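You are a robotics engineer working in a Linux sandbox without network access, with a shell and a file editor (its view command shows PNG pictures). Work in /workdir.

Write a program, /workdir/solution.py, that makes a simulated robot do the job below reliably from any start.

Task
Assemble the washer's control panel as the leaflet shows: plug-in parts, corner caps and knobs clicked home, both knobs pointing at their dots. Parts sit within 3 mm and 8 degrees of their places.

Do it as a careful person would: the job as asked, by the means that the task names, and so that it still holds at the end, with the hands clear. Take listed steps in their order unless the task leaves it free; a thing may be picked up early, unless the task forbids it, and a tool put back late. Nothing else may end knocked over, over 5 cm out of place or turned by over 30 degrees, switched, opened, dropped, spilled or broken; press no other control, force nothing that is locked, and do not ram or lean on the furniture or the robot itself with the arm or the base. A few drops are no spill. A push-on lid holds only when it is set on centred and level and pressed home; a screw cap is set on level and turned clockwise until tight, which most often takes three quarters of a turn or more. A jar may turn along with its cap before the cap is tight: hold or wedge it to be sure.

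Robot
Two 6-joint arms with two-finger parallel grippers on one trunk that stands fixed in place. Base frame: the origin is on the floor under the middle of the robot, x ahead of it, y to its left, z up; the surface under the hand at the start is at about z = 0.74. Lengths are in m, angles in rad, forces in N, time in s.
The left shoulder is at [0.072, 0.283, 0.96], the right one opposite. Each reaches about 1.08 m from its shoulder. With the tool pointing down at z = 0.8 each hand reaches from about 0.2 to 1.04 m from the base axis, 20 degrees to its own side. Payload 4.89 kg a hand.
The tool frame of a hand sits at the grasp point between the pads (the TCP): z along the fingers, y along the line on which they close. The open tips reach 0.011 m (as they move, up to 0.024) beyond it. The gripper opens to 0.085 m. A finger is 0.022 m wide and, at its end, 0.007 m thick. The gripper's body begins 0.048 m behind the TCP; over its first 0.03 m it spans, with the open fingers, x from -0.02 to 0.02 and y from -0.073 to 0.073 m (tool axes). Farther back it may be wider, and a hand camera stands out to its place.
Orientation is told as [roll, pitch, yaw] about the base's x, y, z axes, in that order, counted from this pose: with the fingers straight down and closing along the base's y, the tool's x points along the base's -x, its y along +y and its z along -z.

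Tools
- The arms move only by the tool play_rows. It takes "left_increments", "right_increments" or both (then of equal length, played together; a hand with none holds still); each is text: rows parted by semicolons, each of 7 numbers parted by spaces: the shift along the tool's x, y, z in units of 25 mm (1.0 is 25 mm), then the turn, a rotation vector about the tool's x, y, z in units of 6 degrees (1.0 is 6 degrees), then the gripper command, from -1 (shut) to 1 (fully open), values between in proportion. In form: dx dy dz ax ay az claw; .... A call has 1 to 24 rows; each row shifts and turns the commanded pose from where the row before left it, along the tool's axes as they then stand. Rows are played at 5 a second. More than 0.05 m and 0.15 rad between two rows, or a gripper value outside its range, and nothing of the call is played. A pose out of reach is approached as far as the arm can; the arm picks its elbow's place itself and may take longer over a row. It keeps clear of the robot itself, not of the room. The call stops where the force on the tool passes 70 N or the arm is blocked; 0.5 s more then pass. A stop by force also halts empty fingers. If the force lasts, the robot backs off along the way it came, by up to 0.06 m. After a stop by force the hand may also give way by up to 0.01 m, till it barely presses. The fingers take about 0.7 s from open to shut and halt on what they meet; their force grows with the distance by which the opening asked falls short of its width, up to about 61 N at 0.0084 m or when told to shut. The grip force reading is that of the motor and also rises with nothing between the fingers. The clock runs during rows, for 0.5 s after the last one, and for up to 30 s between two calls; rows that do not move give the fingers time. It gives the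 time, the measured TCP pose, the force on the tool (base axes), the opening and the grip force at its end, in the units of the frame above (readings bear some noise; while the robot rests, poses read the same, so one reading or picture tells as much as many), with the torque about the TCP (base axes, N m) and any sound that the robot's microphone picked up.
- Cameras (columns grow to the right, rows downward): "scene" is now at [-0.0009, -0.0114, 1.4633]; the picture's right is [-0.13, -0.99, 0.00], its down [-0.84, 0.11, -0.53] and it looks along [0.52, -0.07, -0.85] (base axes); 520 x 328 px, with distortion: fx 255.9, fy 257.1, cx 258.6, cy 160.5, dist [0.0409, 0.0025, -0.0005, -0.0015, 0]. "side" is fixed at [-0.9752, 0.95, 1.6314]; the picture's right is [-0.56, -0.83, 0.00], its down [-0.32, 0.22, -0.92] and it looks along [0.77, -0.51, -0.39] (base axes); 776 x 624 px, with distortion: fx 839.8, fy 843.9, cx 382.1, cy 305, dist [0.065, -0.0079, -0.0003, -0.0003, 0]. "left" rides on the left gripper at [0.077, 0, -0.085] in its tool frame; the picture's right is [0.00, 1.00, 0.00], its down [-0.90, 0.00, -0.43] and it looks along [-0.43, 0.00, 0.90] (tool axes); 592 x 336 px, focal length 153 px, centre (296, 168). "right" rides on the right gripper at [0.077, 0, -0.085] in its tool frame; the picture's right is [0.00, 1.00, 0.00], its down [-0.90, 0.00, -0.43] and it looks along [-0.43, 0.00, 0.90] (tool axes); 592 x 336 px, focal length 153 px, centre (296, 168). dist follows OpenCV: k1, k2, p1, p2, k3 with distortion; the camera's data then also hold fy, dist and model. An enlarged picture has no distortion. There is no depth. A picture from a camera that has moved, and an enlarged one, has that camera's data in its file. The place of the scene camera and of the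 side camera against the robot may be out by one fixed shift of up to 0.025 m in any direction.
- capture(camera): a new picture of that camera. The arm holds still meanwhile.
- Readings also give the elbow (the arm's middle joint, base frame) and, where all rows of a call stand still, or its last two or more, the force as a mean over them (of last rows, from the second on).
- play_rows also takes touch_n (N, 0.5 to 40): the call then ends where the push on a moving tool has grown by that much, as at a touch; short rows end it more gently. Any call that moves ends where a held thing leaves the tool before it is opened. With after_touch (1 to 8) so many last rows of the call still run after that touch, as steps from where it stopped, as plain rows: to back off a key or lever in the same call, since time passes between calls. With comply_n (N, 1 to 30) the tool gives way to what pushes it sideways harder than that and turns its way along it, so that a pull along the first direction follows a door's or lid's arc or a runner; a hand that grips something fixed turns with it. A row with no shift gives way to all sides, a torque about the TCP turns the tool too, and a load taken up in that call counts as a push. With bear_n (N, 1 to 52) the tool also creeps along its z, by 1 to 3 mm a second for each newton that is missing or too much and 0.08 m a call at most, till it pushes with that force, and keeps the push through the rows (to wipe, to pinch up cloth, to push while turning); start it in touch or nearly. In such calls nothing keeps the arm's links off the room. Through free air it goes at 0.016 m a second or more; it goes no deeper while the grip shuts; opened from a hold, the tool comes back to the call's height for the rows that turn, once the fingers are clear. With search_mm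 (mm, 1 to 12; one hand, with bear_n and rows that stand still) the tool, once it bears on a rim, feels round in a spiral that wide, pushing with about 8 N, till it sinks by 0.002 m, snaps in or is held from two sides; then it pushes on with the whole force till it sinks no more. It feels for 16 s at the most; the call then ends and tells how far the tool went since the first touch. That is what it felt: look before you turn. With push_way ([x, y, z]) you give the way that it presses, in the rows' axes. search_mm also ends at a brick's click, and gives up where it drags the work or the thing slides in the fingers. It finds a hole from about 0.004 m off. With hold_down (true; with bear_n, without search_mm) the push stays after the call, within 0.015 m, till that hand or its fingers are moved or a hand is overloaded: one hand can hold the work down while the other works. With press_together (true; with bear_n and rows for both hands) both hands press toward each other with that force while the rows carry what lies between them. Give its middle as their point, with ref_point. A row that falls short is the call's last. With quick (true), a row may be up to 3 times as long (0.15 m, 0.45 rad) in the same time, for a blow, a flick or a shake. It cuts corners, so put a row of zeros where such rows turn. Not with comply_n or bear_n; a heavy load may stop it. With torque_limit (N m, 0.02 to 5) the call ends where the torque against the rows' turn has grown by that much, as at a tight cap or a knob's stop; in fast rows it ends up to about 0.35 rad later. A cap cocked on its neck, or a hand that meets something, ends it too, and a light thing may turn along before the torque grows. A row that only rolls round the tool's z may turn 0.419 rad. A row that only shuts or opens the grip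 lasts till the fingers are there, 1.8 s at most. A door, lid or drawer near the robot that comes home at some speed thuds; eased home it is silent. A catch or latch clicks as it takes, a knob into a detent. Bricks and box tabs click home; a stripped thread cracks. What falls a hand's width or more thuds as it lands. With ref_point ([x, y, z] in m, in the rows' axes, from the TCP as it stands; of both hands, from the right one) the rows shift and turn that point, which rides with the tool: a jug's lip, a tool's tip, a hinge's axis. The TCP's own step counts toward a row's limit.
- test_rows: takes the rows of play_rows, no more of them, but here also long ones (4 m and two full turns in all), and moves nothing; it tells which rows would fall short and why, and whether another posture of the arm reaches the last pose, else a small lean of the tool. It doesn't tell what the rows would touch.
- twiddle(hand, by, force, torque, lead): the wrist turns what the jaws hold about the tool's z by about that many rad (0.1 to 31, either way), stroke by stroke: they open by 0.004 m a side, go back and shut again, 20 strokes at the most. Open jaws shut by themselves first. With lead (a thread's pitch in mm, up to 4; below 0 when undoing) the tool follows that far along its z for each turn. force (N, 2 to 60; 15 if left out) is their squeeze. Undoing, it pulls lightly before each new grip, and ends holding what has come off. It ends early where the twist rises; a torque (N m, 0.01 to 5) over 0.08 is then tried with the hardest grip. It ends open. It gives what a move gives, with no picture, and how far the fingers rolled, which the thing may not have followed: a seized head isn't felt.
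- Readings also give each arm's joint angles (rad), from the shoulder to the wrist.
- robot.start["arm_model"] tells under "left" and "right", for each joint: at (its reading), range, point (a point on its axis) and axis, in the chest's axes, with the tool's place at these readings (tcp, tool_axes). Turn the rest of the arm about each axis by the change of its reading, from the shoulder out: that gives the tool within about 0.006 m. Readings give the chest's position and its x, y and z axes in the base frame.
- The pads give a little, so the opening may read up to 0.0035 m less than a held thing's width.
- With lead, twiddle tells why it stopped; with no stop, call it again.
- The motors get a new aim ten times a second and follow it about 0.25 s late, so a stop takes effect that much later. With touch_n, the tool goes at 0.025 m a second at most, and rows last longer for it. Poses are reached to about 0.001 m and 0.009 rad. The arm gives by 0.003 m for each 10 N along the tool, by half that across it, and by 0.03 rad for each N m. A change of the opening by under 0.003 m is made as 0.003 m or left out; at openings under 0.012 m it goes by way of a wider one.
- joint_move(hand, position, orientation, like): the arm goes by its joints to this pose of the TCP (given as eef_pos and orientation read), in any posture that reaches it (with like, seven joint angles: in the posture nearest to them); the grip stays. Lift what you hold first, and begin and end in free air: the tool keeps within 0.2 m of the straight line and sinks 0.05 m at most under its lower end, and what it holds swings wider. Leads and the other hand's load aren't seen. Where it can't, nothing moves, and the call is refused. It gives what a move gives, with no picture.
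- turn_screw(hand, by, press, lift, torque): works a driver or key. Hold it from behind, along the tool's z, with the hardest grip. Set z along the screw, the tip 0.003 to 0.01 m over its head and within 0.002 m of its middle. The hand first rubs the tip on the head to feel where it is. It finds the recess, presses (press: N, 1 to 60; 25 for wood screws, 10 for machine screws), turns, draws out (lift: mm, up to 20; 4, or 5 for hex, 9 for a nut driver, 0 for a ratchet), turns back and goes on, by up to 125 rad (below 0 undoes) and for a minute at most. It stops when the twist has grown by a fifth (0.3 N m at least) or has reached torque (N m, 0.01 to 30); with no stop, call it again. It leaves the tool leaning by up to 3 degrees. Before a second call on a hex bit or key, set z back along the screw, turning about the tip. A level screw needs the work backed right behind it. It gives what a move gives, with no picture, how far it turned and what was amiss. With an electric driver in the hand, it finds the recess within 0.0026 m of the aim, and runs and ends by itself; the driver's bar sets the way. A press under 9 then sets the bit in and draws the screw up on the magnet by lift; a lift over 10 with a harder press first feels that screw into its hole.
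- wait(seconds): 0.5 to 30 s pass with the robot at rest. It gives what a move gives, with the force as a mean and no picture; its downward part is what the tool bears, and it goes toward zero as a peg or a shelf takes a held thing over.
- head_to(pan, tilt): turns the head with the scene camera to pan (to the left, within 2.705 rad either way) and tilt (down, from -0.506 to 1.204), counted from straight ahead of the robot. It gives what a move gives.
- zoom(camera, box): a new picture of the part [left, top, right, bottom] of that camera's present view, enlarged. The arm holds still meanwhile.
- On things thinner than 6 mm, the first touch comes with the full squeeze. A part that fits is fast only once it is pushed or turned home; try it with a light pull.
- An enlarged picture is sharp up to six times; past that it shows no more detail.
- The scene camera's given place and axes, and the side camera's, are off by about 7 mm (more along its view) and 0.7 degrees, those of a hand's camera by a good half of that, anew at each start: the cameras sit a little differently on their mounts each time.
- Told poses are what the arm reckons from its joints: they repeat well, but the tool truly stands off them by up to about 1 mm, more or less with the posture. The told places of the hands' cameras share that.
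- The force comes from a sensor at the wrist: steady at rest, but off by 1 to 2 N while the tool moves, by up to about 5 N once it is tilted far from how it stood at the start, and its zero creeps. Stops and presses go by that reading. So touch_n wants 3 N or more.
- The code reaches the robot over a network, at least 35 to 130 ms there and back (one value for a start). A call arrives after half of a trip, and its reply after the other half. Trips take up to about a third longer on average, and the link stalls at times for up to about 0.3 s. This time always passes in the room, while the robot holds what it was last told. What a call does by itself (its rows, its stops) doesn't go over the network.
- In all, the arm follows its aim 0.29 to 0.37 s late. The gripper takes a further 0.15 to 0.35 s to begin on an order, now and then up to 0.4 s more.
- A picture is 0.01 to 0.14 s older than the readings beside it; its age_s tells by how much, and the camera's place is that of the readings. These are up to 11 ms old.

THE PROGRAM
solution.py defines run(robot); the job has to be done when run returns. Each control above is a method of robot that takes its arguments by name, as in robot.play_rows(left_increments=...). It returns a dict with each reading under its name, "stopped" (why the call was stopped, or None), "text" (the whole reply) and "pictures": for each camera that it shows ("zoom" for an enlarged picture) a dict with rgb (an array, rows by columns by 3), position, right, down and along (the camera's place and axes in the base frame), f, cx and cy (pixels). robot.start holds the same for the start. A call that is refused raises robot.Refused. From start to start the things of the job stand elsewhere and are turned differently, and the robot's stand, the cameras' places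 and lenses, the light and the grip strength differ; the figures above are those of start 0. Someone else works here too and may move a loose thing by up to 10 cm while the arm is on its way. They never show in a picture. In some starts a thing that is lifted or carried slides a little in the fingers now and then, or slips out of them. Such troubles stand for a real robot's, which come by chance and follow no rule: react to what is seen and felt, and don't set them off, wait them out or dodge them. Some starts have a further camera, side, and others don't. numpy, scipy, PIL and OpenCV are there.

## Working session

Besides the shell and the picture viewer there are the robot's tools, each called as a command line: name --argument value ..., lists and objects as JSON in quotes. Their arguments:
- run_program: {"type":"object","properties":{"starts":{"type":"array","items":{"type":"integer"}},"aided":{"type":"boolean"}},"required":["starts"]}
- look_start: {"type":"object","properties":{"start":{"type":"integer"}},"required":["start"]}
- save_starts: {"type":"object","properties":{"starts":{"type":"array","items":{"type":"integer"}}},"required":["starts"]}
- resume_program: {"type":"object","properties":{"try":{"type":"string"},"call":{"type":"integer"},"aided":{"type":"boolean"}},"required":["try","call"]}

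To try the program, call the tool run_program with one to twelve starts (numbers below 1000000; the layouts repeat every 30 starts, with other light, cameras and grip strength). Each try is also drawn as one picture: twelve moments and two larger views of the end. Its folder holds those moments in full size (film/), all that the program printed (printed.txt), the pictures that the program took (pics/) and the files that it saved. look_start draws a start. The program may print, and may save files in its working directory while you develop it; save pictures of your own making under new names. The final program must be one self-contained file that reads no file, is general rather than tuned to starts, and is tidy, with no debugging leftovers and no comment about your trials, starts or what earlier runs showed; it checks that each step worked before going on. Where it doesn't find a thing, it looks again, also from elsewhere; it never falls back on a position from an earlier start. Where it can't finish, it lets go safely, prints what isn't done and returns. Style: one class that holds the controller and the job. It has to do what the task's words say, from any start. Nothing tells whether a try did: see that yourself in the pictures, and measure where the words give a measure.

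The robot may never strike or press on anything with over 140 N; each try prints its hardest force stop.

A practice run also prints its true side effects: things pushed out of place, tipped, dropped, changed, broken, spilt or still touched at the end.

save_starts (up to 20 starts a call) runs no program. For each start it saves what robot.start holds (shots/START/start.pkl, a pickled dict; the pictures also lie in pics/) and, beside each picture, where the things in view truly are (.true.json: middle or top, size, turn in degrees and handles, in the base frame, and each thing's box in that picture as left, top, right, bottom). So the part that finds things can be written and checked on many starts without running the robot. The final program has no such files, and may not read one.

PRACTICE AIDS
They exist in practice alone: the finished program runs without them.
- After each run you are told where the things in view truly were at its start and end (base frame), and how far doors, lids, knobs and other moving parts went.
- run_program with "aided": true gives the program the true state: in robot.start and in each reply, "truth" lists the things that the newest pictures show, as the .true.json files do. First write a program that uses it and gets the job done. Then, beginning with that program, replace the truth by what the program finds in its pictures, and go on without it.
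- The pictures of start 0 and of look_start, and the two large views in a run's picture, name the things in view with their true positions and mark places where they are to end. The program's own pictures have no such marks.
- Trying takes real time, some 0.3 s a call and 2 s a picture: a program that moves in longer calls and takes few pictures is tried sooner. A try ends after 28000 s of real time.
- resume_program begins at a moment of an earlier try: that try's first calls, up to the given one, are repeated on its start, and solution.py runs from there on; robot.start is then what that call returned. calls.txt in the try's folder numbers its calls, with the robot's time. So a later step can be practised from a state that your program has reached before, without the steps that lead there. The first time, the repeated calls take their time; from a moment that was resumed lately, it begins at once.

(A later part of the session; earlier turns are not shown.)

```bash
cd /workdir && cat src/p6_job.py
```

```text
    # ------------------------------------------------------------ finding a part

    def likeliest(self, part, blobs_seen, refuted=()):
        """The blob that is most like the part; those that were hard to get at come later."""
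        def count(blob, places):
            return sum(np.linalg.norm(blob.place - place) < 0.015 for place in places)

        def doubt(blob):
            return unlikeness(blob, part) + 3 * count(blob, refuted)

        twins = [other for other in KINDS if (other.size == part.size).all()]
        alike = [blob for blob in blobs_seen
                 if doubt(blob) < 4.5 and min(twins, key=lambda twin: unlikeness(blob, twin)) is part]
        return min(alike, key=lambda blob: doubt(blob) + min(count(blob, self.awkward), 2), default=None)

    def find_fascia(self):
        """The fascia's pose, whether it lies on the table or has come down on the board."""
        known, self.fascia = [T[:3, 3] for T in (self.fascia, self.board) if T is not None], None
        for place in known + self.lookouts() + self.lookouts(**WIDE_SEARCH):
            for height in (0.42, 0.34):
                hand = place is not None and self.overlook(place, height)
                view = hand and self.look(hand)
                found = view and max((find_plate(view, FASCIA, TABLE_Z + z) for z in (0, 0.02, 0.04)), key=SHARE)
                place = found.pose[:3, 3] if found and found.share > 0.1 else None
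                log('fascia', found and round(float(found.share), 2), place)
            if place is not None:
                flat = found.share > 0.7 and place[2] < TABLE_Z + MM
                T = found.pose if flat else self.inspect(FASCIA, place + 0.01 * UP)
                if T is not None:
                    return T
        raise RuntimeError("it was not found")

    def find(self, part):
        """The pose in which a part of this kind rests on the table, seen from close by."""
        if part is FASCIA:
            return self.find_fascia()
        refuted = []
        for places in ([], self.lookouts(), self.lookouts(**WIDE_SEARCH)):
            self.survey(places)
            for _ in range(5):
                expected = self.likeliest(part, self.loose, refuted)
                if not expected:
                    break
                aside = np.r_[self.random.uniform(-0.04, 0.04, 2), 0] * bool(refuted)
                hand = self.overlook(expected.place + aside, 0.22)
                if hand:
                    self.scan(hand)
                    near = [blob for blob in self.loose if np.linalg.norm(blob.place - expected.place) < 0.025]
                    blob = self.likeliest(part, near, refuted)
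                    T = self.examine(hand, part, blob.place) if blob else None
                    if T is not None:
                        self.loose = [other for other in self.loose if other is not blob]
                        return T
                refuted.append(expected.place)
        raise RuntimeError("it was not found")

    def examine(self, hand, part, place):
        """How the part rests at this place; None if what is there does not look like it."""
        radius = 0.02 + part.size.max() / 2
        views = [self.look(hand, place, radius)]
        fits = postures(views[0], part, place, self.models())
        log('examine', part.name, views[0].n, [(round(float(f.share), 2), np.round(f.pose[:3, 2], 1).tolist()) for f in fits[:4]])
        fits = [found for found in fits if found.share > max(0.3 if part.marks else 0.4, 0.7 * fits[0].share)]
        if not part.marks:
            return fits[0].pose if fits else None
        for found in (found for found in fits if found.pose[2, 2] > -0.5):
            view = next((view for view in views if faces(view, part, found.pose)), None)
            middle, heading = middle_of(part, found.pose), np.degrees(np.arctan2(*-found.pose[1::-1, 2]))
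            if not view and self.stand_over(hand, middle, 0.2, heading + np.array([0, 25, -25]), angles=(33,)):
                view = self.look(hand, middle, radius)
                views.append(view)
            if not view and found.share > 0.7:
                return found.pose
            again = view and relocate(view, part, found.pose, self.models())
            if view: log('  mark', view.n, round(float(again.share), 2), round(float(marked(view, part, again.pose)), 3))  #dev
            if again and again.share > 0.4 and shows_top(view, part, again.pose):
                return again.pose
        return next((found.pose for found in fits[:3] if found.pose[2, 2] < -0.5 and found.share > 0.45), None)

    def inspect(self, part, middle, portraits=None):
        """The pose of a part that may lie any way up near this middle, from views all round; or None. Where portraits
        have shown that it is there, a blind search is the last resort, and then a poorer fit will do."""
        seats = [self.board @ seat @ shift(z=z) for seat in self.vacant(part) for z in (0, part.mouth)]
        seats = [T for T in seats if np.linalg.norm(middle_of(part, T) - middle) < part.radius]
        for hand in self.hands_for(middle):
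            views = []
            for heading in self.random.uniform(-20, 20) + np.array([-110, 0, 110]):
                if self.stand_over(hand, middle, 0.19 + part.radius, heading + np.array([0, 20, -20, 45, -45]), (28,)):
                    views.append(self.look(hand, middle, 0.02 + part.radius))
                    views[-1].evidence = likeness(views[-1], part.paint)
            if len(views) < 2:
                continue
            for blind in (False, False, True) if portraits else (False, False):
                guesses = seats + (scatter(part, middle, self.random) if blind else
                                   tumble_search(part, middle, portraits or views, views, self.random))
                found = max((fit(views, part.model, T, self.models(), FREE, (9, 5, 3)) for T in guesses), key=SHARE)
                log('inspect', part.name, views[0].n, len(views), round(float(found.share), 2), show(found.pose), np.round(middle * 1000))
                sunk = TABLE_Z - apply(found.pose, part.cloud)[:, 2].min()
                if found.share > (0.37 if blind else 0.45) and sunk < 4 * MM:
                    self.loose = [blob for blob in self.loose
                                  if np.linalg.norm(blob.place - middle_of(part, found.pose)) > part.radius]
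                    return found.pose
        return None

    def find_fallen(self, part):
        """The pose of a part that has come to lie on or against the board or the fascia, or None."""
        thing, seat = self.face()
        for thing, plate in [(thing, self.board @ seat), (FASCIA, self.fascia)]:
            views = []
            for before in self.portraits.get(thing.paint, []) if plate is not None else []:
                self.opening[before.hand] = FULL_WIDTH
                if self.route(before.hand, plate @ before.stand):
                    self.travel(before.hand, plate @ before.stand)
                    views.append(self.portrait(before.hand, thing, plate))
                    views[-1].evidence = novelty(before, views[-1], part.paint, thing.paint)
            middle = newcomer(views, plate, part) if len(views) > 1 else None
            T = None if middle is None else self.inspect(part, middle, views)
            if T is not None:
                return T
        return None

    # ------------------------------------------------------------ planning

    def ease(self, hand, tool, grasp, points):
        """How well a hand can stand at this pose, opened for the grasp; below zero if it cannot."""
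        base = self.base[hand]
        gap = room(base, tool, hand_boxes(grasp.width + grasp.slack), points)
        if gap < grasp.margin:
            return -1.0
        stretch = max(np.linalg.norm(apply(tool, (0, 0, -HAND)) - base) - 0.85, 0.0)
        return min(gap, 7 * MM) + MM + (3 - abs(roll_of(base, tool))) * 0.2 * MM - 0.03 * stretch

    def transfer(self, part, T, options, goals):
        """The easiest way to take the part from T to one of the goals, which are given for each grasp; or None.
        After setbacks chance has a say, so that the same attempt is not made over and over."""
        best, points = None, self.obstacles()
        for rank, hand in enumerate(self.hands_for(T[:3, 3])):
            for grasp in options:
                held, first = inverse(grasp.tool) @ T, self.ease(hand, grasp.tool, grasp, points)
                opened = Bag(width=grasp.width, slack=SLACK - 2 * MM, margin=1.5 * MM)
                for goal, cost in goals(grasp) if first > 0 else ():
                    cost += rank * 2 * MM + grasp.cost + self.random.uniform(0, 1.5 * MM) * min(self.setbacks, 3)
                    if best and 1.5 * first + 4.3 * MM - cost <= best.score:
                        continue
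                    last = self.ease(hand, goal @ inverse(held), opened, points)
                    score = min(first, last) + (first + last) / 2 - cost
                    if last > 0 and (not best or score > best.score):
                        move = Bag(**vars(grasp), hand=hand, kind=part, start=T, held=held, goal=goal, score=score,
                                   seat=None, tamped=False)
                        best = move if self.route(hand, goal @ inverse(held), grasp.tool, move) else best
        return best

    def free_spots(self, part, near):
        """Clear places on the table, from which an arm can also reach the part's seat; those first that are near
        and well away from the table's edges."""
        spots = near[:2] + np.mgrid[-35:36, -35:36].reshape(2, -1).T * 0.02
        depth = np.array([cv2.pointPolygonTest(self.ground, tuple(spot), True) for spot in spots])
        spots, depth = spots[depth > 0], depth[depth > 0]
        clear, seat = cKDTree(self.obstacles()[:, :2]).query(spots)[0], (self.board @ self.vacant(part)[0])[:2, 3]
        merit = 6 * np.minimum(clear, max(0.07, part.radius)) + 2 * np.minimum(depth, 0.08)
        chosen = []
        for i in np.argsort(np.linalg.norm(spots - near[:2], axis=1) - merit):
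            reach = [np.linalg.norm([spots[i], seat] - base[:2], axis=1) for base in self.base.values()]
            if clear[i] > 0.04 and any(0.36 < spot < 0.82 and far < 0.895 for spot, far in reach) and all(
                    np.linalg.norm(spots[i] - spot) > 0.05 for spot in chosen):
                chosen.append(spots[i])
        return chosen[:12]

    def plan(self, part, T, odd=False):
        """The next move of a part: into a seat if it stands upright, else a quarter turn on the table; where neither
        can be done, or where it lies oddly, to a better place."""
        upright, points = T[2, 2] > 0.5, self.obstacles()

        def ways(style, at=T):
            return [] if odd else [grasp for grasp in grasps(part, at) if grasp.style == style]

        def in_seat(_):
            return [(self.board @ seat @ turn, np.linalg.norm((self.board @ seat - T)[:3, 3]) / 100)
                    for seat in self.vacant(part) for turn in part.turns]

        def on_table(grasp):
            goals = [(shift(z=grasp.hover) @ resting(part, spin("z", heading) @ grasp.after, spot), rank * 0.3 * MM)
                     for rank, spot in enumerate(spots) for heading in range(0, 360, 30)]
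            return [(goal, cost) for goal, cost in goals
                    if part is not FASCIA or clearance(goal, bounds(part.model)[None], points) > 0.01]

        def handy(goal):
            return np.linalg.norm((goal - T)[:3]) > 0.03 and any(
                self.ease(hand, grasp.tool, grasp, points) > 7 * MM
                for grasp in ways("plumb" if upright else "tipping", goal) for hand in self.base)

        move = upright and self.transfer(part, T, ways("plumb"), in_seat)
        if move:
            move.seat = inverse(self.board) @ move.goal
            return move
        spots = self.free_spots(part, middle_of(part, T))
        move = self.transfer(part, T, ways("tipping"), on_table)
        goals = [] if move else [pair for pair in on_table(Bag(after=settled(part, T), hover=0.0)) if handy(pair[0])]
        for style in ("plumb", "leaning"):
            move = move or self.transfer(part, T, ways(style), lambda _: goals)
        move = move or self.transfer(part, T, odd_grasps(part, T, points, self.base.values(), self.random), on_table)
        if not move:
            self.awkward.append(middle_of(part, T))
            if not odd:
                self.note(part, T)
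            raise RuntimeError("no arm can take it from where it is")
        return move

    # ------------------------------------------------------------ picking up and putting down

    def pick(self, move):
        """Take the part, after a last look from just above it."""
        hand, part, odd = move.hand, move.kind, move.style == "odd"
        self.opening[hand] = move.width + move.slack
        above = shift(*-0.035 * move.way)
        self.travel(hand, above @ move.start @ inverse(move.held))
        view = self.look(hand, middle_of(part, move.start), 0.012 + part.radius)
        found = relocate(view, part, move.start, self.models())
        log('pick', view.n, round(float(found.share), 2), found.count, show(inverse(move.start) @ found.pose), self.now[hand + '_grip_width'])
        if found.share < (0.2 if odd else 0.27):
            raise RuntimeError("it is no longer where it was")
        self.move(hand, above @ found.pose @ inverse(move.held))
        self.trim(hand, self.tool(hand) @ move.held, above @ found.pose)
        if self.lower(hand, 0.035, way=move.way) and not odd:
            raise RuntimeError("the fingers met something on their way down")
        log('  down', show(inverse(found.pose) @ self.tool(hand) @ move.held))
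        move.held = inverse(self.tool(hand)) @ found.pose
        move.held[1, 3] -= middle_of(part, move.held)[1]
        width = self.grip(hand, 0.0)
        log('gripped', width, self.now[hand + '_grasp_force'], self.now[hand + '_contact_force'])
        if not (part.size.min() if odd else move.width) - 3.5 * MM < width < move.width + 1.5 * MM:
            raise RuntimeError("the fingers did not close on it")
        self.load = move
        if move.seat is not None:
            self.sight_load(self.look(hand, middle_of(part, found.pose), part.radius + 0.008), touching=True)

    def let_go(self, hand):
        self.load = None
        self.grip(hand, self.now[hand + "_grip_width"] + SLACK - 2 * MM)
        self.move(hand, shift(z=0.04) @ self.aim[hand])

    def put_down(self):
        """Set what is held down at its place on the table or, if there is no way to that, where it was."""
        move, part = self.load, self.load.kind
        goal = self.haven if self.route(move.hand, self.haven @ inverse(move.held)) else move.start
        self.travel(move.hand, shift(z=0.025) @ goal @ inverse(move.held))
        touched = self.lower(move.hand, 0.08, 3.0)
        log('put', touched, show(inverse(goal) @ self.tool(move.hand) @ move.held), self.now[move.hand + '_grip_width'], self.now[move.hand + '_contact_force'])
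        if not touched:
            self.haven = move.start
            raise RuntimeError("it did not meet the table")
        self.let_go(move.hand)
        self.note(part, goal)

    def note(self, part, T):
        """Remember that the part rests at T."""
        if part is FASCIA:
            self.fascia = T
        else:
            self.loose.append(Bag(place=middle_of(part, T), cloud=apply(T, part.cloud), tone=tones(PAINT[part.paint]),
                                  area=usual_area(part)))

    # ------------------------------------------------------------ seating

    def sight_board(self, view):
        """Measure the board afresh."""
        thing, seat = self.face()
        others = self.models(but=thing) + ([(self.load.kind.model, view.tool @ self.load.held)] if self.load else [])
        T = self.board @ seat
        found = refit(view, thing.model, T, others)
        log('board', view.n, round(float(found.share), 2), found.count, show(inverse(T) @ found.pose))
        if found.share < 0.3 and found.count >= 40:
            raise RuntimeError("the board is no longer where it was")
        if found.count >= 40:
            self.board = found.pose @ inverse(seat)

    def sight_load(self, view, touching=False):
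        """Measure how the part sits in the fingers. One picture cannot tell a shift across the hand from one along it:
        a touch settles its height, and in the air it is taken to slide downwards."""
        move, part, axes = self.load, self.load.kind, view.tool[:3, :3]
        leeway = (0.003 * touching, 0.001, 0.004 * (not touching), 0.005, 0.02, 0.03 * (len(part.turns) < 12))
        slides = [shift(x * MM) for x in (0, -2, 2)] if touching else [shift(z=z * MM) for z in (0, 4, 8)]
        fits = [fit([view], part.model, view.tool @ slide @ move.held, self.models(), leeway, (14, 8, 4, 3), axes)
                for slide in slides]
        found = max(fits, key=lambda each: each.share / (0.85 if each is fits[0] else 1))
        log('load', view.n, [round(float(f.share), 2) for f in fits], found.count, show(pose((inverse(view.tool) @ found.pose - move.held)[:3, 3], turn_of(inverse(view.tool) @ found.pose @ inverse(move.held)))))
        if found.share < 0.35:  # glare may wash out the print on it
            bare = fit([view], thicker_than(MM, part.model), found.pose, self.models(), leeway, (4, 3), axes)
            found = max(found, bare, key=SHARE)
            log('  bare', round(float(bare.share), 2))
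        if found.share < 0.22:
            raise RuntimeError("it has turned in the fingers")
        move.held = inverse(view.tool) @ found.pose

    def over_seat(self, height=0.0):
        return shift(z=height) @ self.board @ self.latest.seat

    def height(self):
        """How far the held part is above its seat."""
        return (self.tool(self.load.hand) @ self.load.held - self.over_seat())[2, 3]

    def sight_both(self, touching=False):
        """Measure the held part and the board in one picture; gives the part's pose."""
        move = self.load
        view = self.look(move.hand, self.over_seat(self.height() / 2)[:3, 3], move.kind.radius + 0.02)
        self.sight_load(view, touching)
        if move.kind is not FASCIA:
            self.sight_board(view)
        log('off', show(inverse(self.over_seat()) @ view.tool @ move.held))
        return view.tool @ move.held

    def push(self, force, stride=2 * MM):
        """Press the part down; says whether it has gone home."""
        hand = self.load.hand
        self.lower(hand, max(self.height(), 0.0) + 0.005 + force * 0.6 * MM, force, stride)
        log('  push', force, show(inverse(self.over_seat()) @ self.tool(hand) @ self.load.held), self.now[hand + '_contact_force'], self.now[hand + '_grip_width'])
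        return self.clicked or (not self.load.kind.clicks and self.height() < 1.5 * MM)

    def enter(self):
        """Line the part up by sight and press it into the mouth of its seat; where it stands on the rim, look again
        or feel for the opening. Says whether it is in."""
        move = self.load
        hand, part, hover = move.hand, move.kind, move.kind.mouth + 0.005
        for last in (False, False, True):
            self.move(hand, self.over_seat(hover) @ inverse(move.held))
            for _ in range(4):
                if self.trim(hand, self.sight_both(), self.over_seat(hover)):
                    break
            if self.push(4) or (part.clicks and self.height() < 3 * MM):
                return True
            rim = max(self.height() - 0.5 * MM, part.mouth - 2.5 * MM)
            if self.push(12) or self.push(20) or self.height() < rim:
                return True
            if self.height() > part.mouth + 0.008:
                return False
            move.held = shift(z=self.height() - part.mouth) @ move.held
            miss = np.linalg.norm((self.sight_both(touching=True) - self.over_seat())[:2, 3])
            if last or miss < 1.2 * MM:
                self.play(hand, [self.aim[hand]] * 2, bear_n=12, search_mm=3)
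                log('  search', [l for l in self.now['text'].split('\n') if l.startswith('the ')], self.now[hand + '_contact_force'], show(inverse(self.over_seat()) @ self.tool(hand) @ move.held))
                if self.clicked or self.push(20) or self.height() < part.mouth - 0.8 * MM:
                    return True
        return False

    def insert(self):
        """Bring the part over its seat and press it home. The fascia hides the board, so it waits aside at first."""
        move = self.load
        hand, part = move.hand, move.kind
        over = self.over_seat(max(self.cruise - self.over_seat()[2, 3], part.mouth + 0.02)) @ inverse(move.held)
        aside = [shift(x) @ over for x in (-0.12, 0.12) if part is FASCIA]
        self.travel(hand, next((T for T in aside if self.route(hand, T)), over))
        self.sight_load(self.look(hand, middle_of(part, self.tool(hand) @ move.held), part.radius + 0.008))
        self.sight_board(self.look(hand, self.over_seat()[:3, 3], max(part.radius, 0.07)))
        if aside:
            self.move(hand, self.over_seat(self.height()) @ inverse(move.held))
        if not self.enter():
            raise RuntimeError("it would not go in")
        if part is KNOB:
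            self.point()
        elif part.clicks and not self.clicked and not self.push(30):
            self.push(40, 4 * MM)
        self.let_go(hand)
        if part.clicks and not self.clicked:
            self.tamp()
        self.confirm()

    def point(self):
        """Turn the knob on its shaft until its mark stays at the dot with the fingers open. It cannot be turned once
        it has clicked, and a hard push would roll it between the fingers, so it is left loose."""
        move, height = self.load, max(self.height(), 0.0)
        for _ in range(5):
            self.load = None
            self.grip(move.hand, move.width + SLACK)
            view = self.look(move.hand, self.over_seat(0.01)[:3, 3], KNOB.radius + 0.02)
            self.sight_board(view)
            found = pointing(view, self.over_seat(height), self.models())
            error = np.clip(turn_of(inverse(self.over_seat()) @ found.pose)[2], -0.5, 0.5)
            log('point', view.n, round(float(found.share), 2), show(inverse(self.over_seat()) @ found.pose))
            if self.clicked or (found.share > 0.4 and abs(error) < np.radians(2.5)):
                return
            if found.share <= 0.4:
                break
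            self.grip(move.hand, 0.0)
            self.move(move.hand, found.pose @ pose(turn=-error * UP) @ inverse(found.pose) @ self.aim[move.hand])
        raise RuntimeError("it does not point at its dot")

    def tamp(self):
        """Press the part of the latest move, which stands in the mouth of its seat, home with the shut fingertips."""
        move, self.latest.tamped = self.latest, True
        hand, part = move.hand, move.kind
        tool = self.over_seat() @ inverse(move.held)
        tool[:3, 3] = self.over_seat(part.size[2] + tip_reach(0.0))[:3, 3]
        self.travel(hand, shift(z=part.mouth + 0.015) @ tool)
        self.grip(hand, 0.0)
        self.lower(hand, part.mouth + 0.02, 8)
        if part.clicks:
            self.lower(hand, part.mouth + 0.025, 40, 4 * MM)
        log('tamp', self.clicked, (self.tool(hand) - tool)[2, 3], self.now[hand + '_contact_force'])
        self.move(hand, shift(z=0.04) @ tool)

    def confirm(self):
        """Take new portraits, and see in them that the part of the latest move sits home unless it was heard to."""
        part, seat = self.latest.kind, self.latest.seat
        thing, face = (FASCIA, seat) if part is FASCIA else self.face()
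        views = self.portray(thing, self.board @ face)
        if not views:
            raise RuntimeError("its seat could not be seen")
        board = views[-1].plate @ inverse(face)
        others = self.models(but=thing) + ([] if part is thing else [(thing.model, board @ face)])
        found = seating(views, part, board @ seat, others)
        _, above, turned = offset(part, found.pose, board @ seat)
        log('seen', views[0].n, len(views), show(inverse(self.board) @ board), round(float(found.share), 2), show(inverse(board @ seat) @ found.pose))
        clear = found.share > (0.3 if part is FASCIA else 0.45)
        if not (self.clicked or clear and above < (1.5 if part.clicks else 2.5) * MM and turned < 6):
            raise RuntimeError("it does not sit right")
        self.board, self.portraits[thing.paint] = board, views
        self.seated.append(Bag(kind=part, seat=seat))

    # ------------------------------------------------------------ the job

    def prepare(self):
        self.find_board()
        self.find_leaflet()
        for hand in ("right", "left"):
            self.calibrate(hand)
            log(hand, 'board', show(self.board), 'mount', show(self.mount[hand]))
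        self.survey(self.lookouts())
        known = [apply(T, thing.cloud) for thing, T in self.scene() if thing is not LEAFLET]
        known += [blob.place for blob in self.loose
                  if any(unlikeness(blob, part) < 1.6 for part in KINDS if part.paint not in ("black", "grey"))]
        self.ground = cv2.convexHull(np.float32(np.vstack(known)[:, :2]))
        log('fascia', self.fascia is not None and show(self.fascia), 'leaflet', self.leaflet is not None and show(self.leaflet))
        for thing, T in ((FASCIA, self.fascia), (BOARD, self.board)):
            if T is not None:
                self.portraits[thing.paint] = self.portray(thing, T)

    def advance(self, part, T, odd=False):
        """Bring the part that lies at T a move nearer to its seat."""
        move = self.plan(part, T, odd)
        self.latest, self.clicked = move, False
        log('PLAN', part.name, move.style, move.hand, show(T), '->', show(move.goal), 'score %.1f' % (move.score * 1000), 'w %.1f +%.1f' % (move.width * 1000, move.slack * 1000))
        if move.seat is None or abs(T[2, 3] - TABLE_Z) < 3 * MM or self.haven is None:
            self.haven = move.goal if move.seat is None else T
        self.pick(move)
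        if move.seat is None:
            self.put_down()
        else:
            self.insert()

    def recover(self, part, stubborn):
        """After a setback: put back what is held, and see where the board and the part are now. A part that lies on
        the board or the fascia is taken off, and so is a stubborn one from its place on the table."""
        hand, move = self.active, self.latest
        place = np.r_[self.tool(hand)[:2, 3], TABLE_Z]
        if self.load:
            self.put_down()
        elif self.opening[hand] == 0:
            self.let_go(hand)
        self.find_board()
        self.survey([place])
        T = self.find_fascia() if part is FASCIA else self.find_fallen(part)
        blob = T is None and stubborn and self.likeliest(part, self.loose)
        if blob:
            T = self.inspect(part, blob.place)
        if T is None:
            return
        if move and move.kind is part and move.seat is not None and not move.tamped:
            aside, above, turned = offset(part, T, self.over_seat())
            if aside < 1.5 * MM and above < part.mouth + 1.5 * MM and turned < 6:
                self.tamp()
                return self.confirm()
        self.advance(part, T, odd=part is not FASCIA)

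    def do_step(self, step):
        """Seat all parts of one step; one that keeps giving trouble waits for the others. Says whether all sit."""
        efforts, upset = {part.name: 0 for part in step}, None
        while any(self.vacant(part) for part in step) and max(efforts.values()) < 24 and self.bumps < 6:
            part = upset or min((part for part in step if self.vacant(part)), key=lambda part: efforts[part.name] // 7)
            efforts[part.name], seated = efforts[part.name] + 1, len(self.seated)
            try:
                if upset:
                    self.recover(part, stubborn=efforts[part.name] > 4)
                else:
                    self.advance(part, self.find(part))
                upset = None
            except (RuntimeError, ValueError, self.robot.Refused) as trouble:
                log('TROUBLE', part.name, trouble)
                print(f"{part.name}: {trouble}")
                efforts[part.name] += 3 * ("not found" in str(trouble))
                upset, self.setbacks = part, self.setbacks + 1
            if len(self.seated) > seated:
                efforts[part.name] = self.setbacks = 0
        return not any(self.vacant(part) for part in step)

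    def build(self):
        self.prepare()
        for step in STEPS:
            if not self.do_step(step):
                break

    def withdraw(self):
        """Set down what is still held and take both hands clear."""
        if self.load:
            hand = self.load.hand
            self.lower(hand, 0.3, 3.0)
            self.let_go(hand)
        for hand in self.base:
            self.park(hand)

    def assemble(self):
        for stage in (self.build, self.withdraw):
            try:
                stage()
            except Exception as trouble:
                log('STOP', trouble, traceback.format_exc())
                print(f"Stopped: {trouble}")
        missing = [part.name for part in KINDS for _ in self.vacant(part)]
        print("Not done: " + ", ".join(missing) if missing else "The panel is assembled.")


def run(robot):
    PanelAssembler(robot).assemble()
```

```bash
cd /workdir && cat src/p2_models.py | sed -n 1,134p
```

```text
# ---------------------------------------------------------------- the panel
# Each thing's origin is the middle of its foot. The board's x runs along it, its y towards the display.

CORNERS = [(x, y) for y in (38, -38) for x in (-136, 136)]
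SWITCHES = [((i - 2.5) * 36, -30) for i in range(6)]
SHAFTS = [(-100, 22), (100, 22)]
PCB_Z, DIGIT_PITCH = 12.3, 15


def socket(x, y, size, paint):
    outer, inner = np.add(size, 5), np.add(size, 1)
    return [block(x, y, PCB_Z, 18.8, outer, paint, holes=[block(x, y, PCB_Z, 18.8, inner, paint)]),
            block(x, y, PCB_Z, PCB_Z + 0.2, inner, "slate")]


def board_model():
    model = [block(0, 0, 0, 17, (300, 104), "cream", holes=[block(0, 0, 11, 17, (294, 98), "cream")]),
             block(0, 0, 11, PCB_Z, (282, 86), "pcb"),
             rod(122, -6, PCB_Z, 18.4, 23.6, "grey", holes=[rod(122, -6, PCB_Z, 18.4, 19.2, "grey")])]
    model += socket(-122, -6, (17, 20), "yellow") + socket(62, 24, (20, 17), "orange")
    model += socket(-62, 24, (20, 17), "blue") + socket(80, -4, (22, 11), "red") + socket(0, 28, (54, 24), "black")
    model += [rod(x, -5, PCB_Z, 20.6, 7.6, "violet") for x in (-40, 30, 42)]
    for x, y in CORNERS:
        model += [rod(x, y, 11, 40, 15, "cream"), rod(x, y, 40, 54.5, 7.6, "cream"),
                  rod(x, y, 54.5, 57, 7.6, "cream", 4.4)]
    for x, y in SHAFTS:
        model += [block(x, y, PCB_Z, 23.4, (16, 16), "steel"), rod(x, y, 23.4, 44.2, 11, "grey"),
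                  rod(x, y, 44.2, 52, 6.4, "steel"), rod(x, y, 52, 55.5, 6.4, "steel", 4)]
    for (x, y), paint in zip(SWITCHES, ["red", *["white"] * 4, "green"]):
        model += [block(x, y, PCB_Z, 18, (12, 12), "black"), rod(x, y, 18, 31, 6, paint),
                  rod(x, y, 31, 33, 6, paint, 3.7)]
    return model


def fascia_model():
    holes = [block(0, 28, 0, 4, (57, 27), "navy")]
    for places, width in ((CORNERS, 9), (SWITCHES, 18.4), (SHAFTS, 13.5)):
        holes += [rod(x, y, 0, 4, width, "navy") for x, y in places]
    return [block(0, 0, 0, 4, (300, 104), "navy", holes=holes), block(0, 0, 4, 18.2, (89.6, 12), "cream"),
            block(0, 0, 18.2, 20, (89.6, 12), "cream", (86, 8.4)),
            *[rod(x, 44.5, 4, 4.1, 5.6, "white") for x, _ in SHAFTS]]


def kind(name, paint, size, model, bite, seats, turns=12, mouth=6.5, marks=None, clicks=True):
    """A sort of part. The fingers take it bite deep, and it looks alike in so many turns about its axis. It meets its
    seats on the board mouth above where it ends. marks are the light and the dark points that tell its top, or
    one set of points that look alike on a plain top."""
    return Bag(name=name, paint=paint, size=np.array(size) * MM, round=size[0] == size[1], model=model,
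               cloud=cloud(model), radius=np.ptp(bounds(model), axis=0).max() / 2, bite=bite * MM, mouth=mouth * MM,
               clicks=clicks, turns=[spin("z", 360 * i / turns) for i in range(turns)],
               marks=marks and [np.array([(x, y, size[2]) for x in xs for y in ys]) * MM for xs, ys in marks],
               seats=[shift(x * MM, y * MM, z * MM) @ spin("z", turn) for x, y, z, turn in seats])


def plug_in(name, paint, size, label, bite, x, y, turn=0):
    foot, height = np.array(size[:2]), size[2]
    model = [block(0, 0, 0, 2, foot - 2.4, paint, foot), block(0, 0, 2, height, foot, paint)]
    if label:
        model.append(block(0, 0, height, height + 0.1, label, "white"))
        marks = [((-4, -2, 0, 2, 4), (-1.5, 0, 1.5)), ((-8.3, 8.3), (-1.5, 0, 1.5))]
    else:
        digits = (-DIGIT_PITCH, 0, DIGIT_PITCH)
        bars = [(x + side, y, (1.4, 5.6)) for x in digits for side in (-4, 4) for y in (-3.5, 3.5)]
        bars += [(x, y, (6.2, 1.4)) for x in digits for y in (-7, 0, 7)]
        model += [block(*place, height, height + 0.1, bar, "steel") for *place, bar in bars]
        marks = [((-19, -11, -4, 4, 11, 19), (-4, -3, 3, 4)), ((-15, -7.5, 0, 7.5, 15), (-4, -3, 3, 4))]
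    return kind(name, paint, size, model, bite, [(x, y, PCB_Z, turn)], turns=2, marks=marks)


def button(name, paint, places):
    model = [rod(0, 0, 0, 3, 21, paint, holes=[rod(0, 0, 0, 3, 6.6, paint)]), rod(0, 0, 3, 31, 16, paint),
             rod(0, 0, 31, 33, 16, paint, 12.5)]
    return kind(name, paint, (16, 16, 33), model, 14, [(x, y, 18, 0) for x, y in places], mouth=15, clicks=False)


def fixture(model, paint, spacing):
    return Bag(model=model, paint=paint, cloud=cloud(model, spacing))


BOARD = fixture(board_model(), "pcb", 5 * MM)
LEAFLET = fixture([block(0, 140, 0, 255, (421, 280), "white", (421, 2))], "white", 15 * MM)
BACKDROP = cloud([block(0, 0, 0, 600, (1, 1800), "white")], 40 * MM)
FASCIA = kind("fascia", "navy", (90, 12, 20), fascia_model(), 12, [(0, 0, 40, 0)], turns=1, mouth=17, clicks=False)
BUZZER = [rod(0, 0, 0, 17.8, 18, "black"), rod(0, 0, 17.8, 19, 18, "black", 16.3), rod(0, 0, 19, 19.1, 4, "grey")]
CAP = [rod(0, 0, 0, 14, 16, "grey", holes=[rod(0, 0, 0, 1.2, 10.4, "grey", 8), rod(0, 0, 1.2, 13, 8, "grey")]),
       rod(0, 0, 14, 16, 16, "grey", 12.7)]
DIAL = [rod(0, 0, 0, 16, 31, "white"), rod(0, 0, 16, 18, 31, "white", 27), block(0, 7.8, 18, 18.1, (2.7, 11.7), "red")]
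KNOB = kind("knob", "white", (31, 31, 18), DIAL, 13, [(x, y, 44.2, 0) for x, y in SHAFTS], turns=1, mouth=11.3,
            marks=[((-4, 4), (5, 8, 11)), ((0,), (5, 8, 11))])
DISPLAY = plug_in("display", "black", (54, 24, 31), None, 16, 0, 28)
STEPS = [  # as the leaflet has them
    [plug_in("yellow relay", "yellow", (20, 17, 22), (12, 10.5), 12, -122, -6, 90),
     plug_in("orange relay", "orange", (20, 17, 22), (12, 10.5), 12, 62, 24),
     plug_in("blue relay", "blue", (20, 17, 22), (12, 10.5), 12, -62, 24)],
    [kind("buzzer", "black", (18, 18, 19), BUZZER, 10, [(122, -6, PCB_Z, 0)],
          marks=[((-0.5, 0.5), (-0.5, 0.5)), ((-4, 4), (-4, 4))]),
     plug_in("fuse", "red", (22, 11, 22), (13.2, 6.6), 12, 80, -4),
     DISPLAY],
    [button("red button", "red", SWITCHES[:1]),
     button("white button", "white", SWITCHES[1:5]),
     button("green button", "green", SWITCHES[5:])],
    [FASCIA],
    [kind("corner cap", "grey", (16, 16, 16), CAP, 11, [(x, y, 44, 0) for x, y in CORNERS], mouth=13,
          marks=[((-3, -1, 1, 3), (-3, -1, 1, 3))])],
    [KNOB],
]
KINDS = [part for step in STEPS for part in step]


def middle_of(part, T):
    return apply(T, (0, 0, part.size[2] / 2))


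def resting(part, T, spot):
    """The part turned as T is, lying on the table with its middle over the spot."""
    T = shift(*(np.r_[spot[:2], 0] - middle_of(part, T))) @ T
    return shift(z=TABLE_Z - apply(T, part.cloud)[:, 2].min()) @ T


def settled(part, T):
    """The part turned the least way onto one of its sides."""
    x, y, z = T[:3, :3].T
    sides = [z, -z, unit(UP - z * z[2])] if part.round else [z, -z, x, -x, y, -y]
    return swing(max(sides, key=lambda side: side[2]), UP) @ T


def offset(part, T, goal):
    """How far a part at T is from the goal: sideways and upwards in metres, and turned in degrees."""
    error = inverse(goal) @ T
    turns = [spin("z", np.degrees(turn_of(error)[2]))] if len(part.turns) == 12 else part.turns
    angle = min(np.linalg.norm(turn_of(inverse(turn) @ error)) for turn in turns)
    return np.linalg.norm(error[:2, 3]), error[2, 3], np.degrees(angle)
```

```bash
cd /workdir && cat src/p5_control.py; cat dev/drops.py; cat dev/r8.py
```

```text
class PanelAssembler:
    """Assembles the control panel, by the hand cameras and the wrist's force."""

    def __init__(self, robot):
        self.robot, self.now = robot, robot.start
        chest = np.array(self.now["chest position"])
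        self.base = {hand: chest + self.now["arm_model"][hand]["point"][0] for hand in ("left", "right")}
        self.aim = {hand: self.tool(hand) for hand in self.base}
        self.opening = {hand: FULL_WIDTH for hand in self.base}
        self.mount = {hand: np.eye(4) for hand in self.base}
        self.offsets = {hand: [] for hand in self.base}  # of the cameras' told places against the arms' readings
        self.cruise = TABLE_Z + 0.27  # the height that all of a travelling hand stays above
        self.board = self.leaflet = self.fascia = None  # poses; the fascia's while it lies on the table
        self.seated, self.loose = [], []  # the parts in their seats, and the blobs on the table
        self.awkward = []  # where parts lay that no arm could take
        self.ground = None  # the outline round the things as they first lay, where the table is known to be
        self.portraits = {}  # pictures of the board and the fascia as they should be, by the plate's paint
        self.active, self.load, self.clicked = "right", None, False
        self.bumps = self.setbacks = 0  # stops in free air, and failures since the last part was seated
        self.latest = self.haven = None  # the latest move, and the pose on the table to which its part may go back
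        self.random = np.random.default_rng(0)

    # ------------------------------------------------------------ moving

    def tool(self, hand):
        T = pose(self.now[hand + "_eef_pos"])
        T[:3, :3] = Rotation.from_euler("xyz", self.now[hand + "_orientation"]).as_matrix()
        return T @ DOWN

    def play(self, hand, poses, **options):
        """Lead the tool through the poses; gives why it stopped early, or None."""
        claw = 2 * self.opening[hand] / FULL_WIDTH - 1
        for first in range(0, len(poses), 24):
            rows, aim = [], self.aim[hand]
            for T in poses[first:first + 24]:
                step, aim = inverse(aim) @ T, T
                row = (*step[:3, 3] / 0.025, *turn_of(step) / np.radians(6), claw)
                rows.append(" ".join(f"{value:.6f}" for value in row))
            self.now, self.aim[hand] = self.robot.play_rows(**{hand + "_increments": ";".join(rows)}, **options), aim
            self.clicked |= "snap" in self.now.get("heard", "")
            if self.now.get('heard') or self.now['stopped']: log('    ~', self.now.get('heard'), (self.now['stopped'] or '').replace('the force on the tool changed by as much as was asked; the commanded pose now lies on the row\'s line, as far along as the tool got', 'TOUCH'))  #dev
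            stopped, load = self.now["stopped"] or "", self.load
            if stopped:
                self.aim[hand] = self.tool(hand)
            if load and ("left the tool" in stopped or self.now[load.hand + "_grip_width"] < load.kind.size.min() / 2):
                self.load = None
                raise RuntimeError("it slipped out of the fingers")
            if stopped:
                return stopped
        return None

    def move(self, hand, *stations):
        """Go through free air from station to station, and make sure of the last one."""
        for _ in range(3):
            legs = zip((self.aim[hand], *stations), stations)
            poses = [T for A, B in legs for T in between(self.base[hand], A, B)]
            stopped = self.play(hand, poses + poses[-1:])
            there, stations = self.tool(hand), stations[-1:]
            miss, twist = np.abs(there - poses[-1])[:3, 3].max(), np.linalg.norm(turn_of(inverse(there) @ poses[-1]))
            if not stopped and miss < 1.5 * MM and twist < 0.015:
                return
            self.aim[hand] = there
            if stopped:
                self.bumps, self.cruise = self.bumps + 1, self.cruise + 0.02
            if stopped or miss > 0.02:
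                break
        if stopped or miss > 3 * MM or twist > 0.04:
            raise RuntimeError(f"the {hand} arm did not get there ({stopped or 'it fell short'})")

    def trim(self, hand, T, goal):
        """Step what rides with the tool from T to the goal, by the arm's smallest steps; says whether it was there."""
        steps = np.repeat([MM, np.radians(0.5)], 3)
        error = np.r_[goal[:3, 3] - T[:3, 3], turn_of(goal @ inverse(T))] / steps
        count = np.where(np.abs(error) < (0.58, 0.58, 1.5, 1.0, 1.0, 0.8), 0.0, error.round())
        if count.any():
            poses = between(self.base[hand], self.aim[hand], nudged(self.aim[hand], count * steps))
            if self.play(hand, poses + poses[-1:]):
                raise RuntimeError(f"the {hand} arm was stopped ({self.now['stopped']})")
        return not count.any()

    def lower(self, hand, depth, force=4.0, stride=4 * MM, way=-UP):
        """Sink by this much at most, until the push has grown by force; says whether it has."""
        start, count = self.aim[hand], int(np.ceil(depth / stride))
        stopped = self.play(hand, [shift(*way * depth * (i + 1) / count) @ start for i in range(count)], touch_n=force)
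        if stopped or "out of reach" in self.now["text"]:
            self.aim[hand] = shift(*way * ((self.tool(hand) - start)[:3, 3] @ way)) @ start
        return bool(stopped)

    def outfit(self, hand, load):
        """The boxes of a gripper and of what it holds."""
        if not load or load.hand != hand:
            return hand_boxes(self.opening[hand])
        corners = apply(load.held, load.kind.cloud)
        return np.vstack([hand_boxes(load.width), [[corners.min(0), corners.max(0)]]])

    def route(self, hand, goal, start=None, load=None):
        """Stations that lead up, across and down to the goal clear of everything, or None."""
        base, boxes, points = self.base[hand], self.outfit(hand, load or self.load), self.obstacles()
        start = self.aim[hand] if start is None else start

        def lifted(T):
            return shift(z=max(0.0, height - lowest(boxes, T))) @ T

        for height, bend in product(self.cruise + np.array([0.0, 0.04, 0.1, 0.17, 0.24]), (0.0, -0.1, 0.1, -0.2)):
            A, B = lifted(start), lifted(goal)
            path = between(base, A, B, 0.042)
            if bend:
                M = shift(bend) @ path[len(path) // 2]
                path = between(base, A, M, 0.042) + between(base, M, B, 0.042)
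            if all(room(base, lifted(T), boxes, points) > 0.01 for T in path):
                return [A, *map(lifted, path), goal]
        return None

    def travel(self, hand, goal):
        self.park("left" if hand == "right" else "right")
        self.active = hand
        stations = self.route(hand, goal)
        if not stations:
            raise RuntimeError(f"the {hand} arm has no clear way")
        self.move(hand, *stations)

    def park(self, hand):
        base = self.base[hand]
        rest = tool_pose(base, np.array([0.36, base[1] * 1.55, TABLE_Z + 0.33]), -UP, 0.0)
        if np.linalg.norm(self.aim[hand][:3, 3] - rest[:3, 3]) > 0.02:
            self.move(hand, *self.route(hand, rest) or [rest])

    def grip(self, hand, width):
        self.opening[hand] = min(width, FULL_WIDTH)
        self.play(hand, [self.aim[hand]] * 2)
        return self.now[hand + "_grip_width"]

    # ------------------------------------------------------------ looking

    def look(self, hand, point=None, radius=0.02):
        """An enlarged picture round a point or, without one, of all that the fingers leave free."""
        box = np.array([127.0, 0.0, 465.0, 192.0])
        if point is not None:
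            x, y, depth = apply(inverse(self.tool(hand) @ LENS @ self.mount[hand]), point)
            half = FRAME / 2 * np.clip(2 * FOCAL * radius / depth / FRAME[1], 1 / 6, 0.9)
            middle = np.clip(FRAME / 2 + FOCAL * np.array([x, y]) / depth, half, FRAME - half)
            box = np.r_[middle - half, middle + half]
        shot = self.robot.zoom(camera=hand, box=[float(edge) for edge in box])["pictures"]["zoom"]
        told, rgb = pose(shot["position"]), shot["rgb"].astype(np.float32)
        told[:3, :3] = Rotation.from_matrix(np.c_[shot["right"], shot["down"], shot["along"]]).as_matrix()
        self.offsets[hand].append((told @ inverse(LENS) - self.tool(hand))[:3, 3])
        told = shift(*-np.mean(self.offsets[hand], axis=0)) @ told
        tool = told @ inverse(LENS)
        return Bag(hand=hand, camera=told @ self.mount[hand], tool=tool, f=shot["f"], size=np.array(rgb.shape[1::-1]),
                   centre=np.array([shot["cx"], shot["cy"]]) - 0.5, rgb=rgb, smooth=cv2.GaussianBlur(rgb, (0, 0), 0.8),
                   fingers=(finger_model(self.now[hand + "_grip_width"]), tool))

    def stand_over(self, hand, point, distance, headings, angles=(10, 25), lean=0):
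        """Bring the camera to where it sees the point from this far; of the headings the first that will do."""
        base, boxes, points = self.base[hand], self.outfit(hand, self.load), self.obstacles()
        for heading in headings:
            for angle in np.radians(angles):
                sight = LENS[:3, 3] + distance * np.array([-np.sin(angle), 0, np.cos(angle)])
                T = shift(*point) @ spin("z", heading) @ spin("y", lean) @ DOWN @ shift(*-sight)
                if room(base, T, boxes, points) > 0.015 and self.route(hand, T):
                    self.travel(hand, T)
                    return True
        return False

    def scene(self):
        """The models of the things whose poses are known."""
        placed = [(BOARD, self.board), (LEAFLET, self.leaflet), (FASCIA, self.fascia)]
        placed += [(done.kind, self.board @ done.seat) for done in self.seated]
        return [(thing, T) for thing, T in placed if T is not None]

    def models(self, but=None):
        return [(thing.model, T) for thing, T in self.scene() if thing is not but]

    def obstacles(self):
        points = [np.zeros((1, 3))] + [apply(T, thing.cloud) for thing, T in self.scene()]
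        if self.leaflet is not None:
            points.append(BACKDROP + (self.leaflet[0, 3] + 0.22, 0, TABLE_Z))
        return np.vstack(points + [blob.cloud for blob in self.loose])

    def hands_for(self, place):
        """Both hands, the one better placed for it first."""
        def strain(hand):
            away = np.linalg.norm((place - self.base[hand])[:2])
            return away + 10 * max(0.34 - away, 0.0) - 0.1 * (hand == self.active)
        return sorted(self.base, key=strain)

    def overlook(self, place, height=0.42):
        """Bring a camera over the place, looking away from the robot as that shows no glare; gives its hand."""
        for headings in ((0, -30, 30), (-60, 60, -100, 100)):
            for lean, angles in ((0, (12, 22)), (25, (12, 22)), (-25, (-13, -3, 6))):
                for hand in self.hands_for(place):
                    if self.stand_over(hand, place, height, headings, angles, lean):
                        return hand
        return None

    def face(self):
        """What shows of the panel from above: the thing and its pose on the board."""
        return (BOARD, np.eye(4)) if self.vacant(FASCIA) else (FASCIA, FASCIA.seats[0])

    def vacant(self, part):
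        return [seat for seat in part.seats if all(np.abs(done.seat - seat)[:3, 3].max() > MM for done in self.seated)]

    def find_board(self):
        thing, seat = self.face()
        places = [(0.52, 0.0), (0.78, 0.0), (0.35, 0.0), (0.55, -0.3), (0.55, 0.3)]
        for place in places if self.board is None else [self.board[:2, 3], *places]:
            hand = self.overlook(np.r_[place, TABLE_Z], 0.45)
            found = hand and find_plate(self.look(hand), thing, TABLE_Z + seat[2, 3])
            if found and found.share > 0.4:
                self.board = found.pose @ inverse(seat)
                return
        if self.board is None:
            raise RuntimeError("the control board was not found")

    def find_leaflet(self):
        for beyond, aside in ((0.15, 0.0), (0.22, -0.15), (0.22, 0.15)):
            place = self.board[:3, 3] + (beyond, aside, 0)
            hand = self.overlook(place, 0.47)
            found = hand and find_leaflet(self.look(hand), place + (0.05, 0, 0))
            if found and found.share > 0.55 and found.count > 45:
                self.leaflet, self.cruise = found.pose, TABLE_Z + 0.08
                return
        self.cruise = TABLE_Z + 0.08

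    def calibrate(self, hand):
        """Learn how the camera sits on its mount, from views of the board from all sides."""
        sightings = []
        for heading, lean, aside in ((-150, 0, 0), (-75, 0, 0), (0, 0, -0.11), (0, -20, 0), (0, 0, 0.11), (75, 0, 0),
                                     (150, 0, 0)):
            place = self.board[:3, 3] + (0, aside, 0)
            if self.stand_over(hand, place, 0.26, (heading, heading + 20, heading - 20), lean=lean):
                view = self.look(hand)
                guess = sweep(view, BOARD.model, [self.board @ spin("z", a) for a in (-2, 0, 2)], radius=0.02)[0][1]
                found = fit([view], BOARD.model, guess, leeway=(0.01,) * 3 + (0.02,) * 3, reaches=(6, 4, 3))
                if found.share > 0.35:
                    sightings.append((view, found.pose))
        if len(sightings) < 3:
            raise RuntimeError(f"the {hand} camera did not see the board well")
        for scale in (20.0, 1.5, 1.0):
            sets = [match(outline(view, BOARD.model, T), T, 3) for view, T in sightings]

            def residuals(x):
                board, change = nudged(self.board, x[:6]), pose(x[6:9], x[9:])
                return np.concatenate([misses(edges, board, edges.view.camera @ change) for edges in sets])

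            x = solve(residuals, np.concatenate([edges.weight for edges in sets]), FLAT + (0.01,) * 6, scale)
            self.board, change = nudged(self.board, x[:6]), pose(x[6:9], x[9:])
            self.mount[hand] = self.mount[hand] @ change
            for view, _ in sightings:
                view.camera = view.camera @ change
            sightings = [(view, self.board) for view, _ in sightings]

    def scan(self, hand):
        """Bring what is known of the loose things up to date, as far as the camera sees from here."""
        view = self.look(hand)
        if self.fascia is None and self.vacant(FASCIA):
            found = find_plate(view, FASCIA)
            self.fascia = found.pose if found.share > 0.55 else None
        seen, in_view = blobs(view, [view.fingers, *self.models()])
        self.loose = seen + [old for old in self.loose if not in_view(old.place)
                             and all(np.linalg.norm(old.place - new.place) > 0.015 for new in seen)]

    def lookouts(self, rows=(-0.2, 0.08), columns=(-0.37, 0.0, 0.37)):
        """Places round the board that between them show the table, in a good order."""
        order = 1 if self.active == "right" else -1
        return [self.board[:3, 3] + (beyond, aside, 0) for index, aside in enumerate(columns[::order])
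                for beyond in rows[::(-1) ** index]]

    def survey(self, places):
        for place in places:
            hand = self.overlook(place)
            if hand:
                self.scan(hand)

    def portrait(self, hand, thing, T):
        """A picture of the board or the fascia, with the plate's pose as it shows there."""
        view = self.look(hand, T[:3, 3], 0.11)
        found = refit(view, thing.model, T, self.models(but=thing))
        view.plate, view.stand = found.pose if found.share > 0.3 else T, inverse(T) @ self.aim[hand]
        return view

    def portray(self, thing, T):
        """Pictures of the board or the fascia from three sides."""
        views = []
        for hand in sorted(self.base, key=lambda hand: hand != self.active):
            self.opening[hand], side = FULL_WIDTH, 0.11 * np.sign(self.aim[hand][1, 3] - T[1, 3] + 1e-6)
            for aside in ((0, side, 0), (0.09, 0, 0), (0, -side, 0), (-0.06, 0, 0)):
                place = T[:3, 3] + aside
                if len(views) < 3 and any(self.stand_over(hand, place, 0.25, (0, -30, 30), (12, 24, 33), lean)
                                          for lean in (0, 25)):
                    views.append(self.portrait(hand, thing, T))
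            if len(views) > 1:
                break
        return views

# ---- deliberate drops, to practise the recoveries
_play, _pick, _point = PanelAssembler.play, PanelAssembler.pick, PanelAssembler.point
_dice = np.random.default_rng(int(time.time() * 1e6) % 2 ** 31)
_fuse = [None]
_dropped = {}
CHANCE = {'fascia': 0.9, 'knob': 0.4, 'corner cap': 0.25, 'white button': 0.2, 'display': 0.3, 'buzzer': 0.4}
def _pick2(self, move):
    _fuse[0] = None
    _pick(self, move)
    name = move.kind.name
    if move.seat is not None and _dice.random() < CHANCE.get(name, 0.15) * (name not in _dropped or name in ('corner cap', 'white button')):
        _fuse[0] = int(_dice.integers(2, 26))
def _play2(self, hand, poses, **options):
    if self.load and self.load.hand == hand and _fuse[0] is not None and not options:
        if _fuse[0] < len(poses):
            k, _fuse[0] = _fuse[0], None
            move = self.load
            if k: _play(self, hand, poses[:k])
            self.load = None; _dropped[move.kind.name] = 1
            log('DROP', move.kind.name, show(self.tool(hand) @ move.held), 'on board', show(inverse(self.board) @ self.tool(hand) @ move.held))
            self.opening[hand] = move.width + 0.01
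            _play(self, hand, (poses[k:k + 2] + poses[-1:])[:2])
            self.opening[hand] = 0.0
            raise RuntimeError("it slipped out of the fingers")
        _fuse[0] -= len(poses) if len(poses) > 3 else 3
        _fuse[0] = max(_fuse[0], 0)
    return _play(self, hand, poses, **options)
def _point2(self):
    _fuse[0] = None
    if _dice.random() < 0.5:
        a = _dice.choice([-1, 1]) * _dice.uniform(4, 25); log('TWIST', a)
        self.move(self.load.hand, self.over_seat() @ spin('z', a) @ inverse(self.over_seat()) @ self.aim[self.load.hand])
    _point(self)
PanelAssembler.play, PanelAssembler.pick, PanelAssembler.point = _play2, _pick2, _point2

def run(robot):
    job = restore(robot, '025_start66', 89)
    job.recover(STEPS[1][0], False)
    print(job.do_step(STEPS[1][:1]))
```

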